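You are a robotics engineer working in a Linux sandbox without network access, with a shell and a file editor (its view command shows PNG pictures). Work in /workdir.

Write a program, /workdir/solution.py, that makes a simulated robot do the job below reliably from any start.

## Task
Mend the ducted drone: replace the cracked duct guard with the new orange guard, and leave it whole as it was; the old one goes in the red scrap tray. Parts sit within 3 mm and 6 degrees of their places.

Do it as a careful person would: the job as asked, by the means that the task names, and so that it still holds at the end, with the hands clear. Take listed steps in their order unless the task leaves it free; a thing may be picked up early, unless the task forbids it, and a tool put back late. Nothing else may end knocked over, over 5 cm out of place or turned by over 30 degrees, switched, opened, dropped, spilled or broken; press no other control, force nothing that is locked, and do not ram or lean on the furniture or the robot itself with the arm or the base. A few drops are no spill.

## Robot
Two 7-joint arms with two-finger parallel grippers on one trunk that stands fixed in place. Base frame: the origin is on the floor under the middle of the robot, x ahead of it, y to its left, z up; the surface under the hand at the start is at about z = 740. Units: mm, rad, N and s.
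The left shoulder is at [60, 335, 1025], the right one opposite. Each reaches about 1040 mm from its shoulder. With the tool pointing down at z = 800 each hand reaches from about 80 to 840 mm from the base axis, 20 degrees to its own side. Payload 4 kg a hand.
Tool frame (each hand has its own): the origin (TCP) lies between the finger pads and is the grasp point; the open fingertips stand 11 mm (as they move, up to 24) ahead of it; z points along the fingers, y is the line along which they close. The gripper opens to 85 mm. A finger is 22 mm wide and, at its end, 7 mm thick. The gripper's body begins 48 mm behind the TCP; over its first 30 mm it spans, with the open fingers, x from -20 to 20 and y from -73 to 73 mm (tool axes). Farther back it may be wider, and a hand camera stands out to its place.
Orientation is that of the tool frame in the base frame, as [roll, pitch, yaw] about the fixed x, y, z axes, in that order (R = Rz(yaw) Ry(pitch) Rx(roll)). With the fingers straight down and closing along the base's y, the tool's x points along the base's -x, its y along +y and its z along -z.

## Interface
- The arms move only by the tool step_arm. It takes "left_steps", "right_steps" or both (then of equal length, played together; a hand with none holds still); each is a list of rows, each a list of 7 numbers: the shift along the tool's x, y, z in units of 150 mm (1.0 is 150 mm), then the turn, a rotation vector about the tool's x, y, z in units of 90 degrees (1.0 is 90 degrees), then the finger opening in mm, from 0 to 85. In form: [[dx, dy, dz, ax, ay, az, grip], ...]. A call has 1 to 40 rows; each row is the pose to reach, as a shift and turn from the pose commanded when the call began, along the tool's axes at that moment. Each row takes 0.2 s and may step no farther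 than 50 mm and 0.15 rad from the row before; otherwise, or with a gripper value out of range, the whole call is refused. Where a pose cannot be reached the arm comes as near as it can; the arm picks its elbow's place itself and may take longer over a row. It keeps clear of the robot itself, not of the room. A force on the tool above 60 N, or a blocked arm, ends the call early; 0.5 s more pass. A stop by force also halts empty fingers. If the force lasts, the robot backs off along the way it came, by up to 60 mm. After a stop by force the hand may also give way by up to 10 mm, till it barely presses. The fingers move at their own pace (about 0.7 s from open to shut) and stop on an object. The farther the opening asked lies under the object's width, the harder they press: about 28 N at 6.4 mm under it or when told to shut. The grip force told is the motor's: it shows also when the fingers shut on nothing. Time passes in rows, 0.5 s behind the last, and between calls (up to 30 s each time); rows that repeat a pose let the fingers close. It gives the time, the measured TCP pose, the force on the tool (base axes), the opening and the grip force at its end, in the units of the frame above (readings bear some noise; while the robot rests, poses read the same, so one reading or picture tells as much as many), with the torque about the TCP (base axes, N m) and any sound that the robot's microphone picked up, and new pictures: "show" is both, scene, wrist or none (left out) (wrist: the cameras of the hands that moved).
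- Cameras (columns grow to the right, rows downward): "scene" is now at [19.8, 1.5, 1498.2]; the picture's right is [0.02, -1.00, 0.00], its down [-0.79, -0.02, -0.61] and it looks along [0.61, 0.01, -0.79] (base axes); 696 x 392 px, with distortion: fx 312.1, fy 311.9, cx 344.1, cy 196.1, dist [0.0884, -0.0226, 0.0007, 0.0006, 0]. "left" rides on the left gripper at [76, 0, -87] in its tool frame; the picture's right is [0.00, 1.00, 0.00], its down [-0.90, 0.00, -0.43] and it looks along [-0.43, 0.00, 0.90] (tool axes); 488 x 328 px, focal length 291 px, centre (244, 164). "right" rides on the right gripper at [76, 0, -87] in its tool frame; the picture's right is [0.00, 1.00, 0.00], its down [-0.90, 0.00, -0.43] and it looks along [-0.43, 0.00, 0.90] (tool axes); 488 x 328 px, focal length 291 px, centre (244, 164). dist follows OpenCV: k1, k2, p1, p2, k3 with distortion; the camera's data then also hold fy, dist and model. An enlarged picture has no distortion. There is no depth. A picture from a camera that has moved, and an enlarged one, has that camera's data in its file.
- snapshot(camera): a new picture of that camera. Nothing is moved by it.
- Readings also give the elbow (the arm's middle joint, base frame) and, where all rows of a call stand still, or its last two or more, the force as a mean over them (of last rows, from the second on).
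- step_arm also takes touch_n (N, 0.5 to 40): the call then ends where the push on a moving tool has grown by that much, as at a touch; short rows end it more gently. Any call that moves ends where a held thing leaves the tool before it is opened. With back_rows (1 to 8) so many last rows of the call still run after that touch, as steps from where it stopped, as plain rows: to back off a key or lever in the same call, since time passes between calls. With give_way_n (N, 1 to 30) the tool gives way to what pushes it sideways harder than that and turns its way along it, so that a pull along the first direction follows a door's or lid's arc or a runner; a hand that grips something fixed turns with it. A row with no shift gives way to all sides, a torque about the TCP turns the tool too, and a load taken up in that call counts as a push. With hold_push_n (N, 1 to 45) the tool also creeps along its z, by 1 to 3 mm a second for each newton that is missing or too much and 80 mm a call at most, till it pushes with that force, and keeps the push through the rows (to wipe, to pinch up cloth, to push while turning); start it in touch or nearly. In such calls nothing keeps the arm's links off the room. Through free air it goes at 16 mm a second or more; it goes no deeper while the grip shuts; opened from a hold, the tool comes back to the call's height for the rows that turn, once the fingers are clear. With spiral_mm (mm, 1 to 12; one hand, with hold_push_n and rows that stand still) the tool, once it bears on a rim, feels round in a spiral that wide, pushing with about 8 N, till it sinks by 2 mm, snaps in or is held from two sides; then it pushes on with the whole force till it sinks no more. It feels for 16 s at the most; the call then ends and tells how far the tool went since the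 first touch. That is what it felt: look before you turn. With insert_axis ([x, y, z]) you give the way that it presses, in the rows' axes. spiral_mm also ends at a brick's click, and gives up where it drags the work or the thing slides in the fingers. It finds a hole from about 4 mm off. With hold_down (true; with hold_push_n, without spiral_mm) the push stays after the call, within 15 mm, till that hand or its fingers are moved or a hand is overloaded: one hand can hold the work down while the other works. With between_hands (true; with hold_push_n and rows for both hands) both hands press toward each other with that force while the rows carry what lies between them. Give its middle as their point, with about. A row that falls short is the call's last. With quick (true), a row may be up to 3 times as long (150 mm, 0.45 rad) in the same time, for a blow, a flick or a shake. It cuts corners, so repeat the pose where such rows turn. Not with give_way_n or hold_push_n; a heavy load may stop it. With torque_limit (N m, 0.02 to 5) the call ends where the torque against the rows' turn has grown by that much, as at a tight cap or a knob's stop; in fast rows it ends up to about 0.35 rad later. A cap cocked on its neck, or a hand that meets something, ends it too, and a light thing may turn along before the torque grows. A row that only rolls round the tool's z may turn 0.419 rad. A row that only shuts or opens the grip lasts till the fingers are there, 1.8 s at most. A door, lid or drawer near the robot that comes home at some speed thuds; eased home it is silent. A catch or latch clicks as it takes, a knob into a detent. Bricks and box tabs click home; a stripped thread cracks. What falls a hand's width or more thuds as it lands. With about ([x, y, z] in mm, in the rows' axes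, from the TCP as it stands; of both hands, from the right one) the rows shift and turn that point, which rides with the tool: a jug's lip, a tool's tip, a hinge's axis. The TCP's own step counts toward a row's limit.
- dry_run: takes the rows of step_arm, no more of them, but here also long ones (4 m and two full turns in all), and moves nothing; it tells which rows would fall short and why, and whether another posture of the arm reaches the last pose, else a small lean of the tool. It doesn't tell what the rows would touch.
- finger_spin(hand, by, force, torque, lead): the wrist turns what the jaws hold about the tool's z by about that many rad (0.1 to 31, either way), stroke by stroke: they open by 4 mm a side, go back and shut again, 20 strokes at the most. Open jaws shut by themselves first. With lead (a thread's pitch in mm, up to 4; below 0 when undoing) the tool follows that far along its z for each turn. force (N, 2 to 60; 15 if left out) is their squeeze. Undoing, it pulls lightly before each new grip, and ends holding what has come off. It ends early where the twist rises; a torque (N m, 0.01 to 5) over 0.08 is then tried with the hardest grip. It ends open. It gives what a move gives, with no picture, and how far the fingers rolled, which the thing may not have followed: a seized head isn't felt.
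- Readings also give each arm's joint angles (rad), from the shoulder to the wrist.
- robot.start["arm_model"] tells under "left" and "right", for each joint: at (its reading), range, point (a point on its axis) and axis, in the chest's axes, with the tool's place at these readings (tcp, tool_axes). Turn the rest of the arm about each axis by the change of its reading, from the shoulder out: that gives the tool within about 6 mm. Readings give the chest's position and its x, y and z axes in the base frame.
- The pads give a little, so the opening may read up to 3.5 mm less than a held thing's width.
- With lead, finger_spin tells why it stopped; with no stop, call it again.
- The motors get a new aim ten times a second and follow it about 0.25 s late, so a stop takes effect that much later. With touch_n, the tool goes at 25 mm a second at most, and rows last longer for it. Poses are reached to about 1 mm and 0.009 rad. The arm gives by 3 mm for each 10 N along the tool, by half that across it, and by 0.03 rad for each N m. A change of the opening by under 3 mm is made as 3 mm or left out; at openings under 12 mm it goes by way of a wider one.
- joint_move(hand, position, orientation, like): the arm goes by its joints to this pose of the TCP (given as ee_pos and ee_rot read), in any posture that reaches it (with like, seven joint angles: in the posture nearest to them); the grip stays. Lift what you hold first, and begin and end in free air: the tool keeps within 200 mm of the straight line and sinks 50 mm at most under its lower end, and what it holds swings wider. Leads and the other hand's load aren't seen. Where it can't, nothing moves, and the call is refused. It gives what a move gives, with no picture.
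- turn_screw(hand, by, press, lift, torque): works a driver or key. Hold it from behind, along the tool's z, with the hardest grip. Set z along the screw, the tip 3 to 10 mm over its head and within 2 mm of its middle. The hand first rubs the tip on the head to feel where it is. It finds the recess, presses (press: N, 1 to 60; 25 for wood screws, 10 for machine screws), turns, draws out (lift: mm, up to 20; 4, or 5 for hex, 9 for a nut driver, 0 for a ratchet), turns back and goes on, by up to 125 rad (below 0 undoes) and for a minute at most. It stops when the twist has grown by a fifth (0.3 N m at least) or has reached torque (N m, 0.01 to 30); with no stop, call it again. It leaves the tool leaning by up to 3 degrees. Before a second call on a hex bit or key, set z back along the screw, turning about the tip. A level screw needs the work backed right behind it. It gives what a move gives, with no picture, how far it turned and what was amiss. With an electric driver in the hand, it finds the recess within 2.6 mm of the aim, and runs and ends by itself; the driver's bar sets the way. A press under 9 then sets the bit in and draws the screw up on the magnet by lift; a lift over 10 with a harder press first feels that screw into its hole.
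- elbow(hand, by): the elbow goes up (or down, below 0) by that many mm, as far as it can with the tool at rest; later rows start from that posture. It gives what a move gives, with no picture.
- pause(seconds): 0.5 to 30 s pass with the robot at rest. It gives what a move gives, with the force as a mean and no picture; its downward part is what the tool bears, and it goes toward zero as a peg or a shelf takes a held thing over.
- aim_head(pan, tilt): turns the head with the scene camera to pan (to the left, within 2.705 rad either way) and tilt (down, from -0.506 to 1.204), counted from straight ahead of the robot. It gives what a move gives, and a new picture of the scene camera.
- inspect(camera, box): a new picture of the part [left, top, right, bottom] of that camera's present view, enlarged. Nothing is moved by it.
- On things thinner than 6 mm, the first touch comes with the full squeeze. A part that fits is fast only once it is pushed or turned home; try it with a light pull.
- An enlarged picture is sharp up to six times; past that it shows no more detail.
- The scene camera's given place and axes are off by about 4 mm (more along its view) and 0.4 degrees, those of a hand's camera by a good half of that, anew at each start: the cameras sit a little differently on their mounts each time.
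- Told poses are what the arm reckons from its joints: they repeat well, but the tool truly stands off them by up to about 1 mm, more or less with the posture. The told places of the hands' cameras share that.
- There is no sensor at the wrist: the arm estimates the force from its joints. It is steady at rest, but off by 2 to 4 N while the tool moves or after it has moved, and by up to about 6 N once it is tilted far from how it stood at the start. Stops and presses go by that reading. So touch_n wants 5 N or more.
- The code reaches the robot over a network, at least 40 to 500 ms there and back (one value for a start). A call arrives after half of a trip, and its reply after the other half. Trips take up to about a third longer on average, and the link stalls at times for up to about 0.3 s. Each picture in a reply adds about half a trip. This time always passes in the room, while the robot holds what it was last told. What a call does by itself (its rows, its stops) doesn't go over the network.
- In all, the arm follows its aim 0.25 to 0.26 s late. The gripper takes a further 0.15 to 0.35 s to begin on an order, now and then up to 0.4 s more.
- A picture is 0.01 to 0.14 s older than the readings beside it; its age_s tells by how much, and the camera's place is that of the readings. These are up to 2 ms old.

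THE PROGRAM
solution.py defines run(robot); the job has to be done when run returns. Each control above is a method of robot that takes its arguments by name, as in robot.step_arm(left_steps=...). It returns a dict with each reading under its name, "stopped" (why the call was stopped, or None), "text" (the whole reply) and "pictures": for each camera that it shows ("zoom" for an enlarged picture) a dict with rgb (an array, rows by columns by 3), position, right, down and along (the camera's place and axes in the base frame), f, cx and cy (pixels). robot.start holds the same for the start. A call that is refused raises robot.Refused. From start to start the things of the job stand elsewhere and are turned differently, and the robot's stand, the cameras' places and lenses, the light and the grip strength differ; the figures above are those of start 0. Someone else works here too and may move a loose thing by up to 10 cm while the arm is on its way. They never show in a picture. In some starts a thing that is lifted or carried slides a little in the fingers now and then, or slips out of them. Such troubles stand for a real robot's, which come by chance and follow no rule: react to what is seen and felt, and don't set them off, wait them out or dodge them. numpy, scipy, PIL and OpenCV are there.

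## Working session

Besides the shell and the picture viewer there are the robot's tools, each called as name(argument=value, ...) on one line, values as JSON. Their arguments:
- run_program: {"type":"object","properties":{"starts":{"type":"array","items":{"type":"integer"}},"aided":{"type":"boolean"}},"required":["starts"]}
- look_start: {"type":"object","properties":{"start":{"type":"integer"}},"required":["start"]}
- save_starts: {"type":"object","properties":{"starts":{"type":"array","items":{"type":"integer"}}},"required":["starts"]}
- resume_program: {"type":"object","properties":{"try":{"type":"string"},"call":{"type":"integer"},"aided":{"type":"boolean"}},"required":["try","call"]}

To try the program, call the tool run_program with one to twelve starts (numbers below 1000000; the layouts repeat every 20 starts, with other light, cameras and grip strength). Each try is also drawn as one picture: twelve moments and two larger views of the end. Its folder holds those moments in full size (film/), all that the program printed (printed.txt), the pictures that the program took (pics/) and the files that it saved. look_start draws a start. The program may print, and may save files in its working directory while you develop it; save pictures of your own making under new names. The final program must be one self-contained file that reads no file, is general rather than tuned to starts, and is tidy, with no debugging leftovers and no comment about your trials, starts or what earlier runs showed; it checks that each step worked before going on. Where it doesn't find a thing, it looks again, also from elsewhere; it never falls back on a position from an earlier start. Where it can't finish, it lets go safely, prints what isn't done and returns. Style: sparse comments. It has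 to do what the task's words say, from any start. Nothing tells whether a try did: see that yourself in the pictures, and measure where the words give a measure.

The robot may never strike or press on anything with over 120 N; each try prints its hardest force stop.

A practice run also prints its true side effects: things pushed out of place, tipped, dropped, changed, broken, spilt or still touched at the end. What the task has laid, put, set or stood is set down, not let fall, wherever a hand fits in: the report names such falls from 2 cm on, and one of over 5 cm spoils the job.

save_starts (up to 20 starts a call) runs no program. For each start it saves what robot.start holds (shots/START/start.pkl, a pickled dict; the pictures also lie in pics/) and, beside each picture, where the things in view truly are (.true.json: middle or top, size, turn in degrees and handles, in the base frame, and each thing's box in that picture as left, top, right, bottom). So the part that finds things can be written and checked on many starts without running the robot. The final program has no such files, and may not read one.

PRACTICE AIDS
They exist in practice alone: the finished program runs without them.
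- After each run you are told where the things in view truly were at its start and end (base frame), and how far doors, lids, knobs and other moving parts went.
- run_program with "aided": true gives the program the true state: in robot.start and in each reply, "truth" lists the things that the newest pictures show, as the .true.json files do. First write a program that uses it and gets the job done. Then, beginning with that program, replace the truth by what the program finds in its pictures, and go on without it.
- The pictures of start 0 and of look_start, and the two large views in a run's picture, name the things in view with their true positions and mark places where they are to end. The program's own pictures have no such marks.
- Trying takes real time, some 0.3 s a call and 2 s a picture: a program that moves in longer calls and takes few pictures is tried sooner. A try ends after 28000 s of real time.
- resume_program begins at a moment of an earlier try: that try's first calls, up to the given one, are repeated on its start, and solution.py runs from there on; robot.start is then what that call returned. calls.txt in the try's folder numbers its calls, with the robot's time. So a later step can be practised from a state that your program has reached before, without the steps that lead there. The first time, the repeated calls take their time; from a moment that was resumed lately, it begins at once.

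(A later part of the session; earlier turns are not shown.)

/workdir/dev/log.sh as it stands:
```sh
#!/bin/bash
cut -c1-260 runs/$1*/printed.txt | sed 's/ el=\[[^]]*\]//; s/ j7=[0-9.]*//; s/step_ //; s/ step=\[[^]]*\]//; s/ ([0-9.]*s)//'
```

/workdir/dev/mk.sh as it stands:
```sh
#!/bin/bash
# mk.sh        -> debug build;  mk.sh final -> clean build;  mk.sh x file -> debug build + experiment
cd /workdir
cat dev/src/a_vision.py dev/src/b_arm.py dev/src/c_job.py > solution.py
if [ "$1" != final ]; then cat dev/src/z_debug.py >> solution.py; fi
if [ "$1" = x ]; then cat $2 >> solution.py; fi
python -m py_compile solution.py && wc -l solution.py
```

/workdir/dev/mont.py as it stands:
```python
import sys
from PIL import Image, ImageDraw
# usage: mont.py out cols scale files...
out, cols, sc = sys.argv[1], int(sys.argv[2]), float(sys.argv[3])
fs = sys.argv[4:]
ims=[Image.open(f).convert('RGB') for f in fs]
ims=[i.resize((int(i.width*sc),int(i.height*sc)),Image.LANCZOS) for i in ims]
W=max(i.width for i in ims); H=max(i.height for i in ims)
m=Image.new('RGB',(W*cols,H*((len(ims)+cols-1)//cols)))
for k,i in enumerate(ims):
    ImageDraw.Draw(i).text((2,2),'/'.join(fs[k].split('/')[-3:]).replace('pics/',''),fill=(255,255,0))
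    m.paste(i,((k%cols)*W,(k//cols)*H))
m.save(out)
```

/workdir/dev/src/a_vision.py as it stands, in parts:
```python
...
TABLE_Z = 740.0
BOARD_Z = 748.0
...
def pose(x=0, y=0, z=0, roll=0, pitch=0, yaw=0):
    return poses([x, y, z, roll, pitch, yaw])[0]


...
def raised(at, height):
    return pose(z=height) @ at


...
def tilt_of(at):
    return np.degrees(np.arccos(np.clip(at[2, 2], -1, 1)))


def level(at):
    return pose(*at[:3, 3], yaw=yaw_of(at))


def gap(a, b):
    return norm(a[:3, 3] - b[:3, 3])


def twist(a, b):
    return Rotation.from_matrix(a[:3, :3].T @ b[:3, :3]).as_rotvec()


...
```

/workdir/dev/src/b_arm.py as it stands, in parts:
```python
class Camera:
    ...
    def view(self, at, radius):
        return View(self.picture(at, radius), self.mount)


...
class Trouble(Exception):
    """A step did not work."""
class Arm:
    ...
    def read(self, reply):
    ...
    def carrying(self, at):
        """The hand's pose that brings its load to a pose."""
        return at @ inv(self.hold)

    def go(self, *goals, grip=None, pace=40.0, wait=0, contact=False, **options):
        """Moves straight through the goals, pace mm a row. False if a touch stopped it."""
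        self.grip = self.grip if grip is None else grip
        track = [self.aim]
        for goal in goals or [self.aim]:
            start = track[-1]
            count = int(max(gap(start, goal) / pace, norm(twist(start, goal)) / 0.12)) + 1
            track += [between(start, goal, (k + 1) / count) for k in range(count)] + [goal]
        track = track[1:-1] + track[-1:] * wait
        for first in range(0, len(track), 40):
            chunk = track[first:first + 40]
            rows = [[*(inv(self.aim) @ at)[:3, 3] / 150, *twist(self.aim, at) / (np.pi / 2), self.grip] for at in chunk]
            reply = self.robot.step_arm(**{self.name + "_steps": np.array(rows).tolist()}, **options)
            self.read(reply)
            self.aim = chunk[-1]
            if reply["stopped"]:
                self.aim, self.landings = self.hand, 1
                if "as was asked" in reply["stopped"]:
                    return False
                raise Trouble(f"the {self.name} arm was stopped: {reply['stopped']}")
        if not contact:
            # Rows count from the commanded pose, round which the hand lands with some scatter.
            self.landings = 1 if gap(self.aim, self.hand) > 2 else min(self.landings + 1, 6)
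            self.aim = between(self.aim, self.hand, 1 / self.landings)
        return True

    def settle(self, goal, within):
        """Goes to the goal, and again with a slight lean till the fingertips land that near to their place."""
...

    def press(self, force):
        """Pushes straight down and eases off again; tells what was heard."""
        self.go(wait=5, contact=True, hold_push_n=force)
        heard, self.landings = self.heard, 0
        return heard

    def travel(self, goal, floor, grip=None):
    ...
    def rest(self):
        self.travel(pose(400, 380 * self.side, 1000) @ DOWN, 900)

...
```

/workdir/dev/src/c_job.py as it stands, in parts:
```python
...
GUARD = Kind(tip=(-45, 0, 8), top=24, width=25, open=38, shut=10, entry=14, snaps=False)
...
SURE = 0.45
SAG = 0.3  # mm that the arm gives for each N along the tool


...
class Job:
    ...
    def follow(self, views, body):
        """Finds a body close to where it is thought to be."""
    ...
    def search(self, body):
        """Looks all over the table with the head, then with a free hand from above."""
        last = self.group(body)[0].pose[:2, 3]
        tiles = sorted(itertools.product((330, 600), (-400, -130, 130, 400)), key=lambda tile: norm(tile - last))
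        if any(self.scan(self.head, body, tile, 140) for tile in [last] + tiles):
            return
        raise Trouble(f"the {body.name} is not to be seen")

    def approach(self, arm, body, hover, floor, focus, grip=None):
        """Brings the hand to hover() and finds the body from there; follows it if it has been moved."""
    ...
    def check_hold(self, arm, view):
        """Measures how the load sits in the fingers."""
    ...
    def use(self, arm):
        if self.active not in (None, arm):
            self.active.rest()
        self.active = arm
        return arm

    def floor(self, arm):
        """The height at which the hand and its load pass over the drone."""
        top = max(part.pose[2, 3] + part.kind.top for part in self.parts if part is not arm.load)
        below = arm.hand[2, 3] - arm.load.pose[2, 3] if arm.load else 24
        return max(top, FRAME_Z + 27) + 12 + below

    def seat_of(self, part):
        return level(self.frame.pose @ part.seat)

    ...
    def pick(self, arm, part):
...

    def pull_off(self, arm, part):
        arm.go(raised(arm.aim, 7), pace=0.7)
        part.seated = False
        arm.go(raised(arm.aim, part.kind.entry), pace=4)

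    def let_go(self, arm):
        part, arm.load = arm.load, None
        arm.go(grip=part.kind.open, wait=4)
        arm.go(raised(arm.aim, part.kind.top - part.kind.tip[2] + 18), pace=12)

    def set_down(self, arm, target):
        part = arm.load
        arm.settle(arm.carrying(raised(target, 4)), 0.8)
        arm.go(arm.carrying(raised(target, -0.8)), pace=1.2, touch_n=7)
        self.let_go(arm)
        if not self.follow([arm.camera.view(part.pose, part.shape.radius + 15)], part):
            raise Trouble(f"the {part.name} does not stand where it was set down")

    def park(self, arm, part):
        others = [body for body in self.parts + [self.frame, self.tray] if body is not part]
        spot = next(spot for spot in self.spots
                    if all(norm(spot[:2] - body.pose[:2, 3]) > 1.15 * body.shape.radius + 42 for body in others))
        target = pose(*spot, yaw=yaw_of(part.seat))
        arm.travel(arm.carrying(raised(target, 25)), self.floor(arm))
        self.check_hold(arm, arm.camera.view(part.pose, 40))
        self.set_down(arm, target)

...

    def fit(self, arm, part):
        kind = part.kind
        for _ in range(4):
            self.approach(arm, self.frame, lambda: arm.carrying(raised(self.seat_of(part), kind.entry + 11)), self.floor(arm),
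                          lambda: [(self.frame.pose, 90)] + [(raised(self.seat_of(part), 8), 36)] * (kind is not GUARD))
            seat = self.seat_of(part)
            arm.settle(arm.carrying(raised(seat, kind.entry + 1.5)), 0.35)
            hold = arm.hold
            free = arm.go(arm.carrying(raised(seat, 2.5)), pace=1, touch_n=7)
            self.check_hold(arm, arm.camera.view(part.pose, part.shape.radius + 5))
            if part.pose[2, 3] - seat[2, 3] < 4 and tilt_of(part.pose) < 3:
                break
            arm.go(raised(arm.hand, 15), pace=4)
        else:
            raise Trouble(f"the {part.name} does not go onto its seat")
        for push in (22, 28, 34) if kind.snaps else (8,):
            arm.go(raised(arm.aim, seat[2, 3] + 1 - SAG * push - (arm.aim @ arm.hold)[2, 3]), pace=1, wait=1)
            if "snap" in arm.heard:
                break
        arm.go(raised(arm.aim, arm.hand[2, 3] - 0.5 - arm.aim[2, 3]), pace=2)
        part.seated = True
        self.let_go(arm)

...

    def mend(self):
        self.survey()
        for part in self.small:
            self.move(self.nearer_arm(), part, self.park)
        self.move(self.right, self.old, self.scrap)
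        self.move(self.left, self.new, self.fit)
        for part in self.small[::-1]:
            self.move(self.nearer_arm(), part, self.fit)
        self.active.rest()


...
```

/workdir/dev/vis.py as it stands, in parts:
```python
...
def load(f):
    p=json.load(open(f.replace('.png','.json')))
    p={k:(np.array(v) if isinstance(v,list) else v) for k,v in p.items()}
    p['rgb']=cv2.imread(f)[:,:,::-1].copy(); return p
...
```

```bash
cd /workdir; python dev/mont.py /tmp/m.png 3 1 runs/002_start0/pics/00[1-6]_zoom.png; python -c "
from PIL import Image; print(Image.open('/tmp/m.png').size)"
```

```text
(2088, 780)
```

View /tmp/m.png

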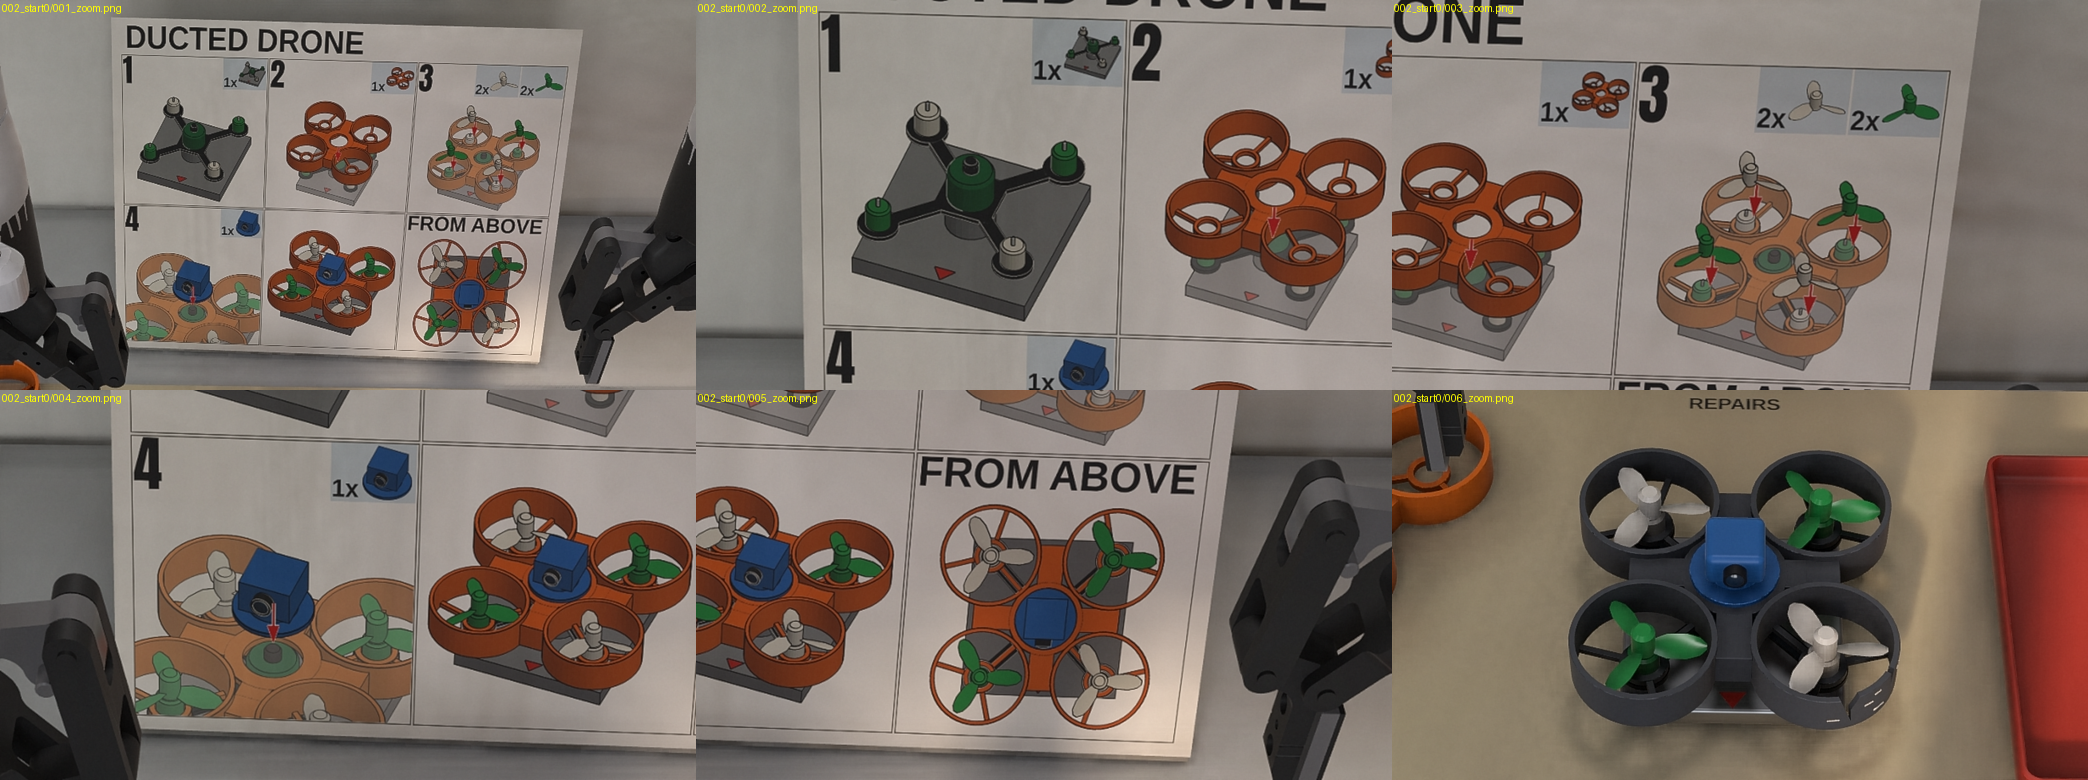

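```bash
cd /workdir; dev/log.sh 011 | sed -n 148,260p
```

```text
#107 t=162.8 r rows=9 p=[525.9, -10.2, 847.0] F=[1.4, -1.3, -0.5] op=38.5 gf=0.1 
   m37 @108 drone+1 q=0.74 [570.13, -9.79, 781.16, 0.07, 0.12] TRUE [570.0, -10.0] z=748.0 yaw=-90.0 tilt=0
   m38 @108 cracked guard+0 q=0.76 [570.15, -9.76, 781.17, 0.09, 0.18] TRUE [570.0, -10.0] z=781.0 yaw=-90.0 tilt=0
#109 t=164.4 r rows=1 p=[525.4, -9.6, 831.9] F=[0.5, -0.6, -0.2] op=38.5 gf=0.0 
#110 t=166.2 r rows=5 p=[525.1, -9.8, 812.6] F=[0.5, -0.1, -0.4] op=38.5 gf=0.0 
#111 t=167.1 r rows=1 p=[525.2, -9.7, 813.1] F=[0.4, -0.1, -0.4] op=38.5 gf=0.0 
#112 t=169.4 r rows=6 p=[525.2, -9.7, 813.1] F=[0.3, -0.2, -0.4] op=25.2 gf=27.5 
== pull_off right cracked guard
#113 t=172.3 r rows=11 p=[524.9, -9.8, 819.9] F=[0.6, -0.6, -1.0] op=25.2 gf=27.2 
#114 t=173.8 r rows=4 p=[525.1, -9.9, 834.2] F=[0.4, -1.1, -0.4] op=25.2 gf=28.0 
== scrap right cracked guard
#115 t=177.3 r rows=14 p=[530.6, -255.5, 839.7] F=[0.2, -1.3, -0.4] op=25.2 gf=27.9 
   m39 @116 cracked guard+0 q=0.73 [575.01, -256.19, 807.8, -0.25, 0.09] TRUE [575.0, -256.0] z=807.0 yaw=-90.0 tilt=0
   m40 @116 scrap tray+0 q=0.92 [576.97, -259.88, 748.51, 0.17, 0.18] TRUE [575.0, -260.0] z=748.0 yaw=-90.0 tilt=0
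== set_down right 
#117 t=179.4 r rows=4 p=[532.0, -259.9, 787.5] F=[0.0, -1.8, 0.5] op=25.2 gf=26.9 
#118 t=180.9 r rows=4 p=[532.8, -259.7, 783.9] F=[-0.4, -2.2, 2.2] op=25.2 gf=27.9 
== let_go right
#119 t=183.0 r rows=5 p=[532.8, -259.8, 783.9] F=[0.3, -2.3, 1.0] op=38.2 gf=0.1 
#120 t=184.4 r rows=3 p=[532.1, -259.8, 817.9] F=[1.3, -0.9, 0.4] op=38.2 gf=0.1 
   m41 @121 cracked guard+0 q=0.76 [577.34, -259.95, 751.97, 0.24, 0.08] TRUE [577.0, -260.0] z=752.0 yaw=-90.0 tilt=0
#122 t=187.8 r rows=10 p=[398.7, -380.3, 999.6] F=[0.0, -1.6, -1.8] op=38.2 gf=0.1 
#123 t=189.1 elbow r rows=0 p=[399.4, -380.2, 999.5] F=[-0.2, -1.6, -1.7] op=38.2 gf=0.2  right hand out of reach, approached as far as the arm can: row 1
== pick left orange guard
#124 t=192.2 l rows=11 p=[645.0, 188.9, 813.5] F=[-0.1, 4.0, -3.8] op=38.5 gf=0.0 
   m42 @125 orange guard+0 q=0.80 [663.05, 227.31, 747.41, 59.17, 0.16] TRUE [664.0, 227.0] z=748.0 yaw=-121.0 tilt=0
#126 t=193.8 l rows=2 p=[639.8, 188.4, 798.5] F=[-0.5, 2.0, -3.0] op=38.5 gf=0.1 
#127 t=195.6 l rows=5 p=[639.3, 188.4, 779.3] F=[-1.1, 2.0, -1.5] op=38.5 gf=0.1 
#128 t=196.5 l rows=1 p=[639.5, 188.3, 779.5] F=[-1.1, 2.0, -1.5] op=38.5 gf=0.1 
#129 t=197.4 l rows=1 p=[640.7, 188.5, 778.5] F=[-0.3, 0.2, -2.4] op=38.5 gf=0.1 
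#130 t=198.3 l rows=1 p=[639.4, 188.4, 779.7] F=[-0.3, 1.2, -3.4] op=38.5 gf=0.2 
#131 t=199.2 l rows=1 p=[640.5, 188.7, 778.5] F=[-1.0, 2.5, -2.7] op=38.5 gf=0.1 
#132 t=200.1 l rows=1 p=[639.6, 188.6, 779.4] F=[-1.0, 2.1, -3.4] op=38.5 gf=0.0 
#133 t=202.4 l rows=6 p=[639.7, 188.7, 779.6] F=[-1.4, 4.1, -4.3] op=25.6 gf=28.1 
== fit left orange guard
#134 t=206.5 l rows=16 p=[525.0, -9.8, 838.2] F=[-0.5, 1.7, -2.9] op=25.6 gf=28.2 
   m43 @135 orange guard+0 q=0.70 [570.73, -9.71, 806.12, -0.12, 0.07] TRUE [571.0, -10.0] z=806.0 yaw=180.0 tilt=0
   m44 @135 drone+0 q=0.55 [570.63, -9.47, 779.8, 0.15, 0.07] TRUE [570.0, -10.0] z=748.0 yaw=-90.0 tilt=0
#136 t=208.2 l rows=1 p=[524.8, -10.0, 827.4] F=[0.8, 1.1, -2.1] op=25.6 gf=27.8 
#137 t=211.7 l rows=14 p=[524.6, -10.1, 814.7] F=[-0.5, 2.3, -2.8] op=25.6 gf=28.0 
   m45 @138 orange guard+0 q=0.65 [570.23, -10.05, 782.0, 0.32, 0.45] TRUE [570.0, -10.0] z=782.0 yaw=-180.0 tilt=0
#139 t=213.9 l rows=5 p=[524.6, -10.3, 812.5] F=[-1.6, 0.1, -0.5] op=25.6 gf=27.7 
#140 t=214.8 l rows=1 p=[524.5, -10.1, 812.5] F=[-2.7, 0.5, -0.4] op=25.6 gf=27.9 
== let_go left
#141 t=216.9 l rows=5 p=[524.6, -10.3, 812.5] F=[-2.8, 0.4, -1.5] op=38.5 gf=0.0 
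#142 t=218.2 l rows=3 p=[525.5, -9.8, 846.5] F=[-2.3, -0.2, -4.1] op=38.5 gf=0.1 
#143 t=221.8 l rows=14 p=[399.4, 379.8, 1000.5] F=[-1.8, 2.8, -3.8] op=38.5 gf=0.0 
== pick right white propeller
#144 t=225.3 r rows=14 p=[318.1, 2.8, 797.8] F=[-0.7, 0.1, 0.5] op=25.9 gf=0.0 
   m46 @145 white propeller+0 q=0.87 [318.75, 2.0, 739.96, 29.61, 0.05] TRUE [319.0, -5.0] z=740.0 yaw=-90.0 tilt=0
#146 t=227.0 r rows=2 p=[318.6, 2.0, 783.1] F=[-0.1, -1.7, 0.7] op=25.9 gf=0.0 
#147 t=228.3 r rows=3 p=[318.7, 2.0, 772.0] F=[0.7, -1.1, -0.2] op=25.9 gf=0.0 
#148 t=229.2 r rows=1 p=[318.6, 1.9, 771.9] F=[0.7, -1.0, -0.1] op=25.9 gf=0.1 
#149 t=231.7 r rows=6 p=[318.7, 2.0, 772.0] F=[0.6, -1.1, -0.2] op=11.9 gf=28.0 
== fit right white propeller
#150 t=236.3 r rows=19 p=[615.7, 35.0, 843.4] F=[1.1, -0.4, 0.5] op=11.9 gf=27.7 
   m47 @152 white propeller+0 q=0.78 [615.54, 34.91, 812.28, 30.21, 0.7] TRUE [616.0, 28.0] z=811.0 yaw=-90.0 tilt=1
   m48 @152 drone+1 q=0.75 [570.17, -10.31, 780.98, 0.32, 0.18] TRUE [570.0, -10.0] z=748.0 yaw=-90.0 tilt=0
   m49 @152 drone+0 q=0.74 [569.87, -10.03, 781.11, 0.1, 0.24] TRUE [570.0, -10.0] z=748.0 yaw=-90.0 tilt=0
#153 t=238.6 r rows=1 p=[615.0, 35.5, 835.1] F=[1.5, 0.0, 0.8] op=11.9 gf=27.6 
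#154 t=239.5 r rows=1 p=[615.0, 35.4, 835.3] F=[1.4, 0.0, 0.6] op=11.9 gf=27.4 
#155 t=240.5 r rows=1 p=[615.7, 34.1, 834.5] F=[1.1, -0.5, -0.2] op=11.9 gf=27.7 
#156 t=241.4 r rows=1 p=[615.7, 35.3, 835.5] F=[1.0, -0.5, 0.3] op=11.9 gf=28.0 
#157 t=242.3 r rows=1 p=[614.6, 35.1, 834.9] F=[0.6, -1.0, 0.3] op=11.9 gf=28.0 
#158 t=243.2 r rows=1 p=[616.1, 35.2, 835.4] F=[1.2, -1.3, 0.6] op=11.9 gf=27.4 
#159 t=244.1 r rows=1 p=[614.8, 35.1, 834.8] F=[0.7, -1.3, 0.0] op=11.9 gf=27.3 
#160 t=245.0 r rows=1 p=[615.9, 35.3, 834.8] F=[0.6, -1.5, 0.1] op=11.9 gf=27.9 
#161 t=246.0 r rows=1 p=[615.1, 33.8, 834.9] F=[1.1, -1.6, 0.3] op=11.9 gf=27.6 
#162 t=247.9 r rows=6 p=[615.0, 34.8, 828.6] F=[0.3, -0.8, 0.4] op=11.9 gf=28.1 
   m50 @163 white propeller+0 q=0.75 [615.0, 34.65, 797.44, 29.73, 0.11] TRUE [615.0, 28.0] z=796.0 yaw=-91.0 tilt=1
#164 t=251.0 r rows=10 p=[615.3, 35.0, 828.0] F=[-2.3, -2.4, 9.9] op=11.9 gf=27.8 
#165 t=252.3 r rows=3 p=[615.3, 35.1, 827.9] F=[-3.1, -3.0, 12.6] op=11.9 gf=28.1 
#166 t=253.6 r rows=3 p=[615.4, 35.2, 827.8] F=[-4.0, -3.7, 15.2] op=11.9 gf=28.0 
#167 t=255.5 r rows=6 p=[615.4, 34.9, 828.3] F=[0.1, -0.8, 2.2] op=11.9 gf=28.1 
== let_go right
#168 t=257.8 r rows=5 p=[615.7, 35.1, 827.4] F=[0.5, -0.6, 0.9] op=26.3 gf=0.0 
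#169 t=259.1 r rows=3 p=[614.5, 34.4, 853.8] F=[0.6, -1.7, -0.9] op=26.3 gf=0.2 
== pick right green propeller
#170 t=262.0 r rows=10 p=[388.8, 141.8, 797.1] F=[-0.1, -0.3, -1.2] op=26.3 gf=0.0 
   m51 @171 green propeller+0 q=0.85 [389.26, 142.16, 739.66, 30.08, 0.11] TRUE [389.0, 135.0] z=740.0 yaw=-90.0 tilt=0
#172 t=263.4 r rows=1 p=[389.4, 141.8, 782.4] F=[-0.2, -1.6, 0.1] op=26.3 gf=0.1 
#173 t=264.8 r rows=3 p=[388.7, 141.8, 771.7] F=[-0.3, -0.9, 0.4] op=26.3 gf=0.0 
#174 t=265.6 r rows=1 p=[388.9, 141.9, 772.1] F=[-0.2, -0.9, 0.5] op=26.3 gf=0.0 
#175 t=268.0 r rows=6 p=[388.9, 141.9, 772.2] F=[-0.3, -0.9, 0.7] op=11.9 gf=28.0 
== fit right green propeller
#176 t=272.5 r rows=19 p=[614.3, -55.9, 844.9] F=[0.0, -0.5, -0.3] op=11.9 gf=27.6 
   m52 @178 green propeller+0 q=0.76 [614.27, -56.07, 813.39, 30.23, 0.39] TRUE [614.0, -63.0] z=813.0 yaw=-90.0 tilt=1
   m53 @178 drone+2 q=0.69 [570.42, -10.3, 781.28, 0.34, 0.15] TRUE [570.0, -10.0] z=748.0 yaw=-90.0 tilt=0
   m54 @178 drone+0 q=0.70 [570.18, -10.1, 781.24, 0.12, 0.02] TRUE [570.0, -10.0] z=748.0 yaw=-90.0 tilt=0
#179 t=274.8 r rows=1 p=[615.2, -55.4, 834.7] F=[1.3, -1.1, -0.2] op=11.9 gf=27.8 
#180 t=275.6 r rows=1 p=[615.2, -55.3, 834.6] F=[1.1, -1.1, -0.2] op=11.9 gf=27.7 
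#181 t=276.6 r rows=1 p=[615.4, -55.1, 835.4] F=[1.4, -1.5, -0.7] op=11.9 gf=27.9 
#182 t=278.5 r rows=6 p=[615.7, -55.0, 829.5] F=[1.3, -1.0, -1.0] op=11.9 gf=27.9 
   m55 @183 green propeller+0 q=0.81 [615.46, -55.27, 797.92, 30.3, 0.13] TRUE [615.0, -62.0] z=797.0 yaw=-90.0 tilt=1
#184 t=281.6 r rows=10 p=[615.6, -54.6, 828.0] F=[-1.6, -2.9, 8.5] op=11.9 gf=27.3 
#185 t=282.9 r rows=3 p=[615.6, -54.4, 828.0] F=[-2.5, -3.5, 11.5] op=11.9 gf=27.8 
#186 t=284.2 r rows=3 p=[615.7, -54.4, 827.9] F=[-3.0, -2.9, 14.2] op=11.9 gf=28.1 
#187 t=285.9 r rows=5 p=[615.7, -54.4, 828.2] F=[0.7, -1.5, 1.7] op=11.9 gf=27.9 
== let_go right
#188 t=288.2 r rows=5 p=[615.5, -54.7, 827.8] F=[1.1, -1.4, -0.8] op=26.3 gf=0.0 
#189 t=289.5 r rows=3 p=[615.2, -55.1, 853.9] F=[1.0, -0.5, -1.4] op=26.3 gf=0.0 
== pick right green propeller
#190 t=292.2 r rows=10 p=[369.7, -189.4, 799.4] F=[-0.9, -0.7, 0.5] op=26.3 gf=0.0 
   m56 @191 green propeller+0 q=0.80 [369.44, -188.62, 739.49, 30.16, 0.05] TRUE [369.0, -195.0] z=740.0 yaw=-90.0 tilt=0
#192 t=293.9 r rows=2 p=[369.7, -189.3, 783.5] F=[-0.8, -0.6, -0.2] op=26.3 gf=0.0 
#193 t=294.8 r rows=1 p=[369.9, -189.4, 783.9] F=[-0.9, -0.7, -0.2] op=26.3 gf=0.0 
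#194 t=295.7 r rows=1 p=[368.8, -188.6, 782.4] F=[-0.9, -0.7, -0.5] op=26.3 gf=0.1 
#195 t=296.6 r rows=1 p=[369.1, -188.5, 782.6] F=[-1.0, -0.9, -0.5] op=26.3 gf=0.1 
#196 t=297.9 r rows=3 p=[369.2, -188.1, 771.1] F=[-0.7, 0.3, 0.5] op=26.3 gf=0.2 
#197 t=298.8 r rows=1 p=[369.4, -188.1, 771.4] F=[-0.7, 0.2, 0.5] op=26.3 gf=0.0 
#198 t=299.7 r rows=1 p=[369.4, -188.1, 771.4] F=[-0.7, 0.3, 0.6] op=26.3 gf=0.2 
#199 t=300.6 r rows=1 p=[369.4, -188.9, 771.3] F=[-1.6, 0.1, 0.4] op=26.3 gf=0.1 
#200 t=301.5 r rows=1 p=[369.4, -189.0, 771.3] F=[-1.6, 0.0, 0.3] op=26.3 gf=0.2 
```

```bash
cd /workdir; cp -r dev/src dev/src_v1; python - <<'EOF'
import re
p='dev/src/b_arm.py'; s=open(p).read()
s=s.replace("""            count = int(max(gap(start, goal) / pace, norm(twist(start, goal)) / 0.12)) + 1
""","""            drop = start[2, 3] - goal[2, 3]
            count = int(max(gap(start, goal) / pace, drop / 15, norm(twist(start, goal)) / 0.12)) + 1
""")
s=s.replace('''    def press(self, force):
        """Pushes straight down and eases off again; tells what was heard."""
        self.go(wait=5, contact=True, hold_push_n=force)
        heard, self.landings = self.heard, 0
        return heard
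''','''    def press(self, force, **options):
        """Pushes straight down with a steady force."""
        self.go(wait=6, contact=True, hold_push_n=force, insert_axis=(-self.aim[2, :3]).tolist(), **options)
        self.aim, self.landings = self.hand, 1
''')
open(p,'w').write(s)

p='dev/src/c_job.py'; s=open(p).read()
s=s.replace("SAG = 0.3  # mm that the arm gives for each N along the tool\n","")
a=s.index("    def pull_off(self"); b=s.index("    def park(self")
s=s[:a]+'''    def pull_off(self, arm, part):
        start, weight = arm.aim, arm.force[2]
        arm.go(raised(start, 7), pace=0.7, contact=True)
        if part.kind.snaps and "pop" not in arm.heard:
            arm.go(raised(start, 14), pace=0.7, contact=True)
        if weight - arm.force[2] > 8:
            arm.go(start, pace=0.7, contact=True)
            raise Trouble(f"the {part.name} does not come off")
        part.seated = False
        arm.go(raised(start, part.kind.entry + 7), pace=4)

    def let_go(self, arm):
        part, arm.load = arm.load, None
        arm.go(grip=part.kind.open, wait=4, contact=True)
        arm.go(raised(arm.aim, part.kind.top - part.kind.tip[2] + 18), pace=12)

    def set_down(self, arm, target):
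        part = arm.load
        arm.settle(arm.carrying(raised(target, 4)), 1.5)
        arm.go(arm.carrying(raised(target, -0.8)), pace=1.2, touch_n=7, contact=True)
        self.let_go(arm)
        if not self.follow([arm.camera.view(part.pose, part.shape.radius + 15)], part):
            raise Trouble(f"the {part.name} does not stand where it was set down")

'''+s[b:]
a=s.index("    def fit(self"); b=s.index("    def mend(self")
s=s[:a]+'''    def engaged(self, arm, part):
        self.check_hold(arm, arm.camera.view(part.pose, part.shape.radius + 5))
        return part.pose[2, 3] - self.seat_of(part)[2, 3] < 4 and tilt_of(part.pose) < 3

    def push_home(self, arm, part):
        for force in (21, 26, 31) if part.kind.snaps else (5,):
            arm.press(force)
            if "snap" in arm.heard:
                return True
        return not part.kind.snaps

    def fit(self, arm, part):
        kind = part.kind
        for _ in range(4):
            self.approach(arm, self.frame, lambda: arm.carrying(raised(self.seat_of(part), kind.entry + 11)), self.floor(arm),
                          lambda: [(self.frame.pose, 90)] + [(raised(self.seat_of(part), 8), 36)] * (kind is not GUARD))
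            seat = self.seat_of(part)
            arm.settle(arm.carrying(raised(seat, kind.entry + 1.5)), 0.45)
            arm.go(arm.carrying(raised(seat, 2.5)), pace=1, touch_n=7, contact=True)
            if self.engaged(arm, part) and self.push_home(arm, part):
                part.seated = True
                return self.let_go(arm)
            arm.go(raised(arm.hand, 15), pace=4)
        raise Trouble(f"the {part.name} does not go onto its seat")

    def recover(self, arm, part):
        if arm.load and abs(arm.opening - part.kind.width) < 4 and not part.seated:
            arm.go(raised(arm.aim, 15), pace=4)
            return
        arm.load = None
        arm.go(grip=part.kind.open, wait=4, contact=True)
        arm.go(raised(arm.aim, 50), pace=12)
        if not part.seated:
            part.pose = level(part.pose)
            part.pose[2, 3] = (TABLE_Z + BOARD_Z) / 2
            arm.camera.view(part.pose, 150)
            arm.rest()
            self.head.view(part.pose, 150)
            self.search(part)

    def move(self, arm, part, deliver):
        self.use(arm)
        for _ in range(4):
            try:
                if not arm.load:
                    self.pick(arm, part)
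                return deliver(arm, part)
            except Trouble as trouble:
                print("Once more, as", trouble)
                self.recover(arm, part)
        raise Trouble(f"the {part.name} could not be brought to its place")

'''+s[b:]
open(p,'w').write(s)
EOF
dev/mk.sh; python - <<'EOF'
import pickle
s=pickle.load(open('/workdir/shots/0/start.pkl','rb'))
for n in ('left','right'):
    m=s['arm_model'][n]
    print(n, m.keys() if isinstance(m,dict) else type(m))
    for j in (m['joints'] if 'joints' in m else m): print(j)
EOF
```

```text
966 solution.py
left dict_keys(['at', 'range', 'point', 'axis', 'slides', 'tcp', 'tool_axes'])
at
range
point
axis
slides
tcp
tool_axes
right dict_keys(['at', 'range', 'point', 'axis', 'slides', 'tcp', 'tool_axes'])
at
range
point
axis
slides
tcp
tool_axes
```

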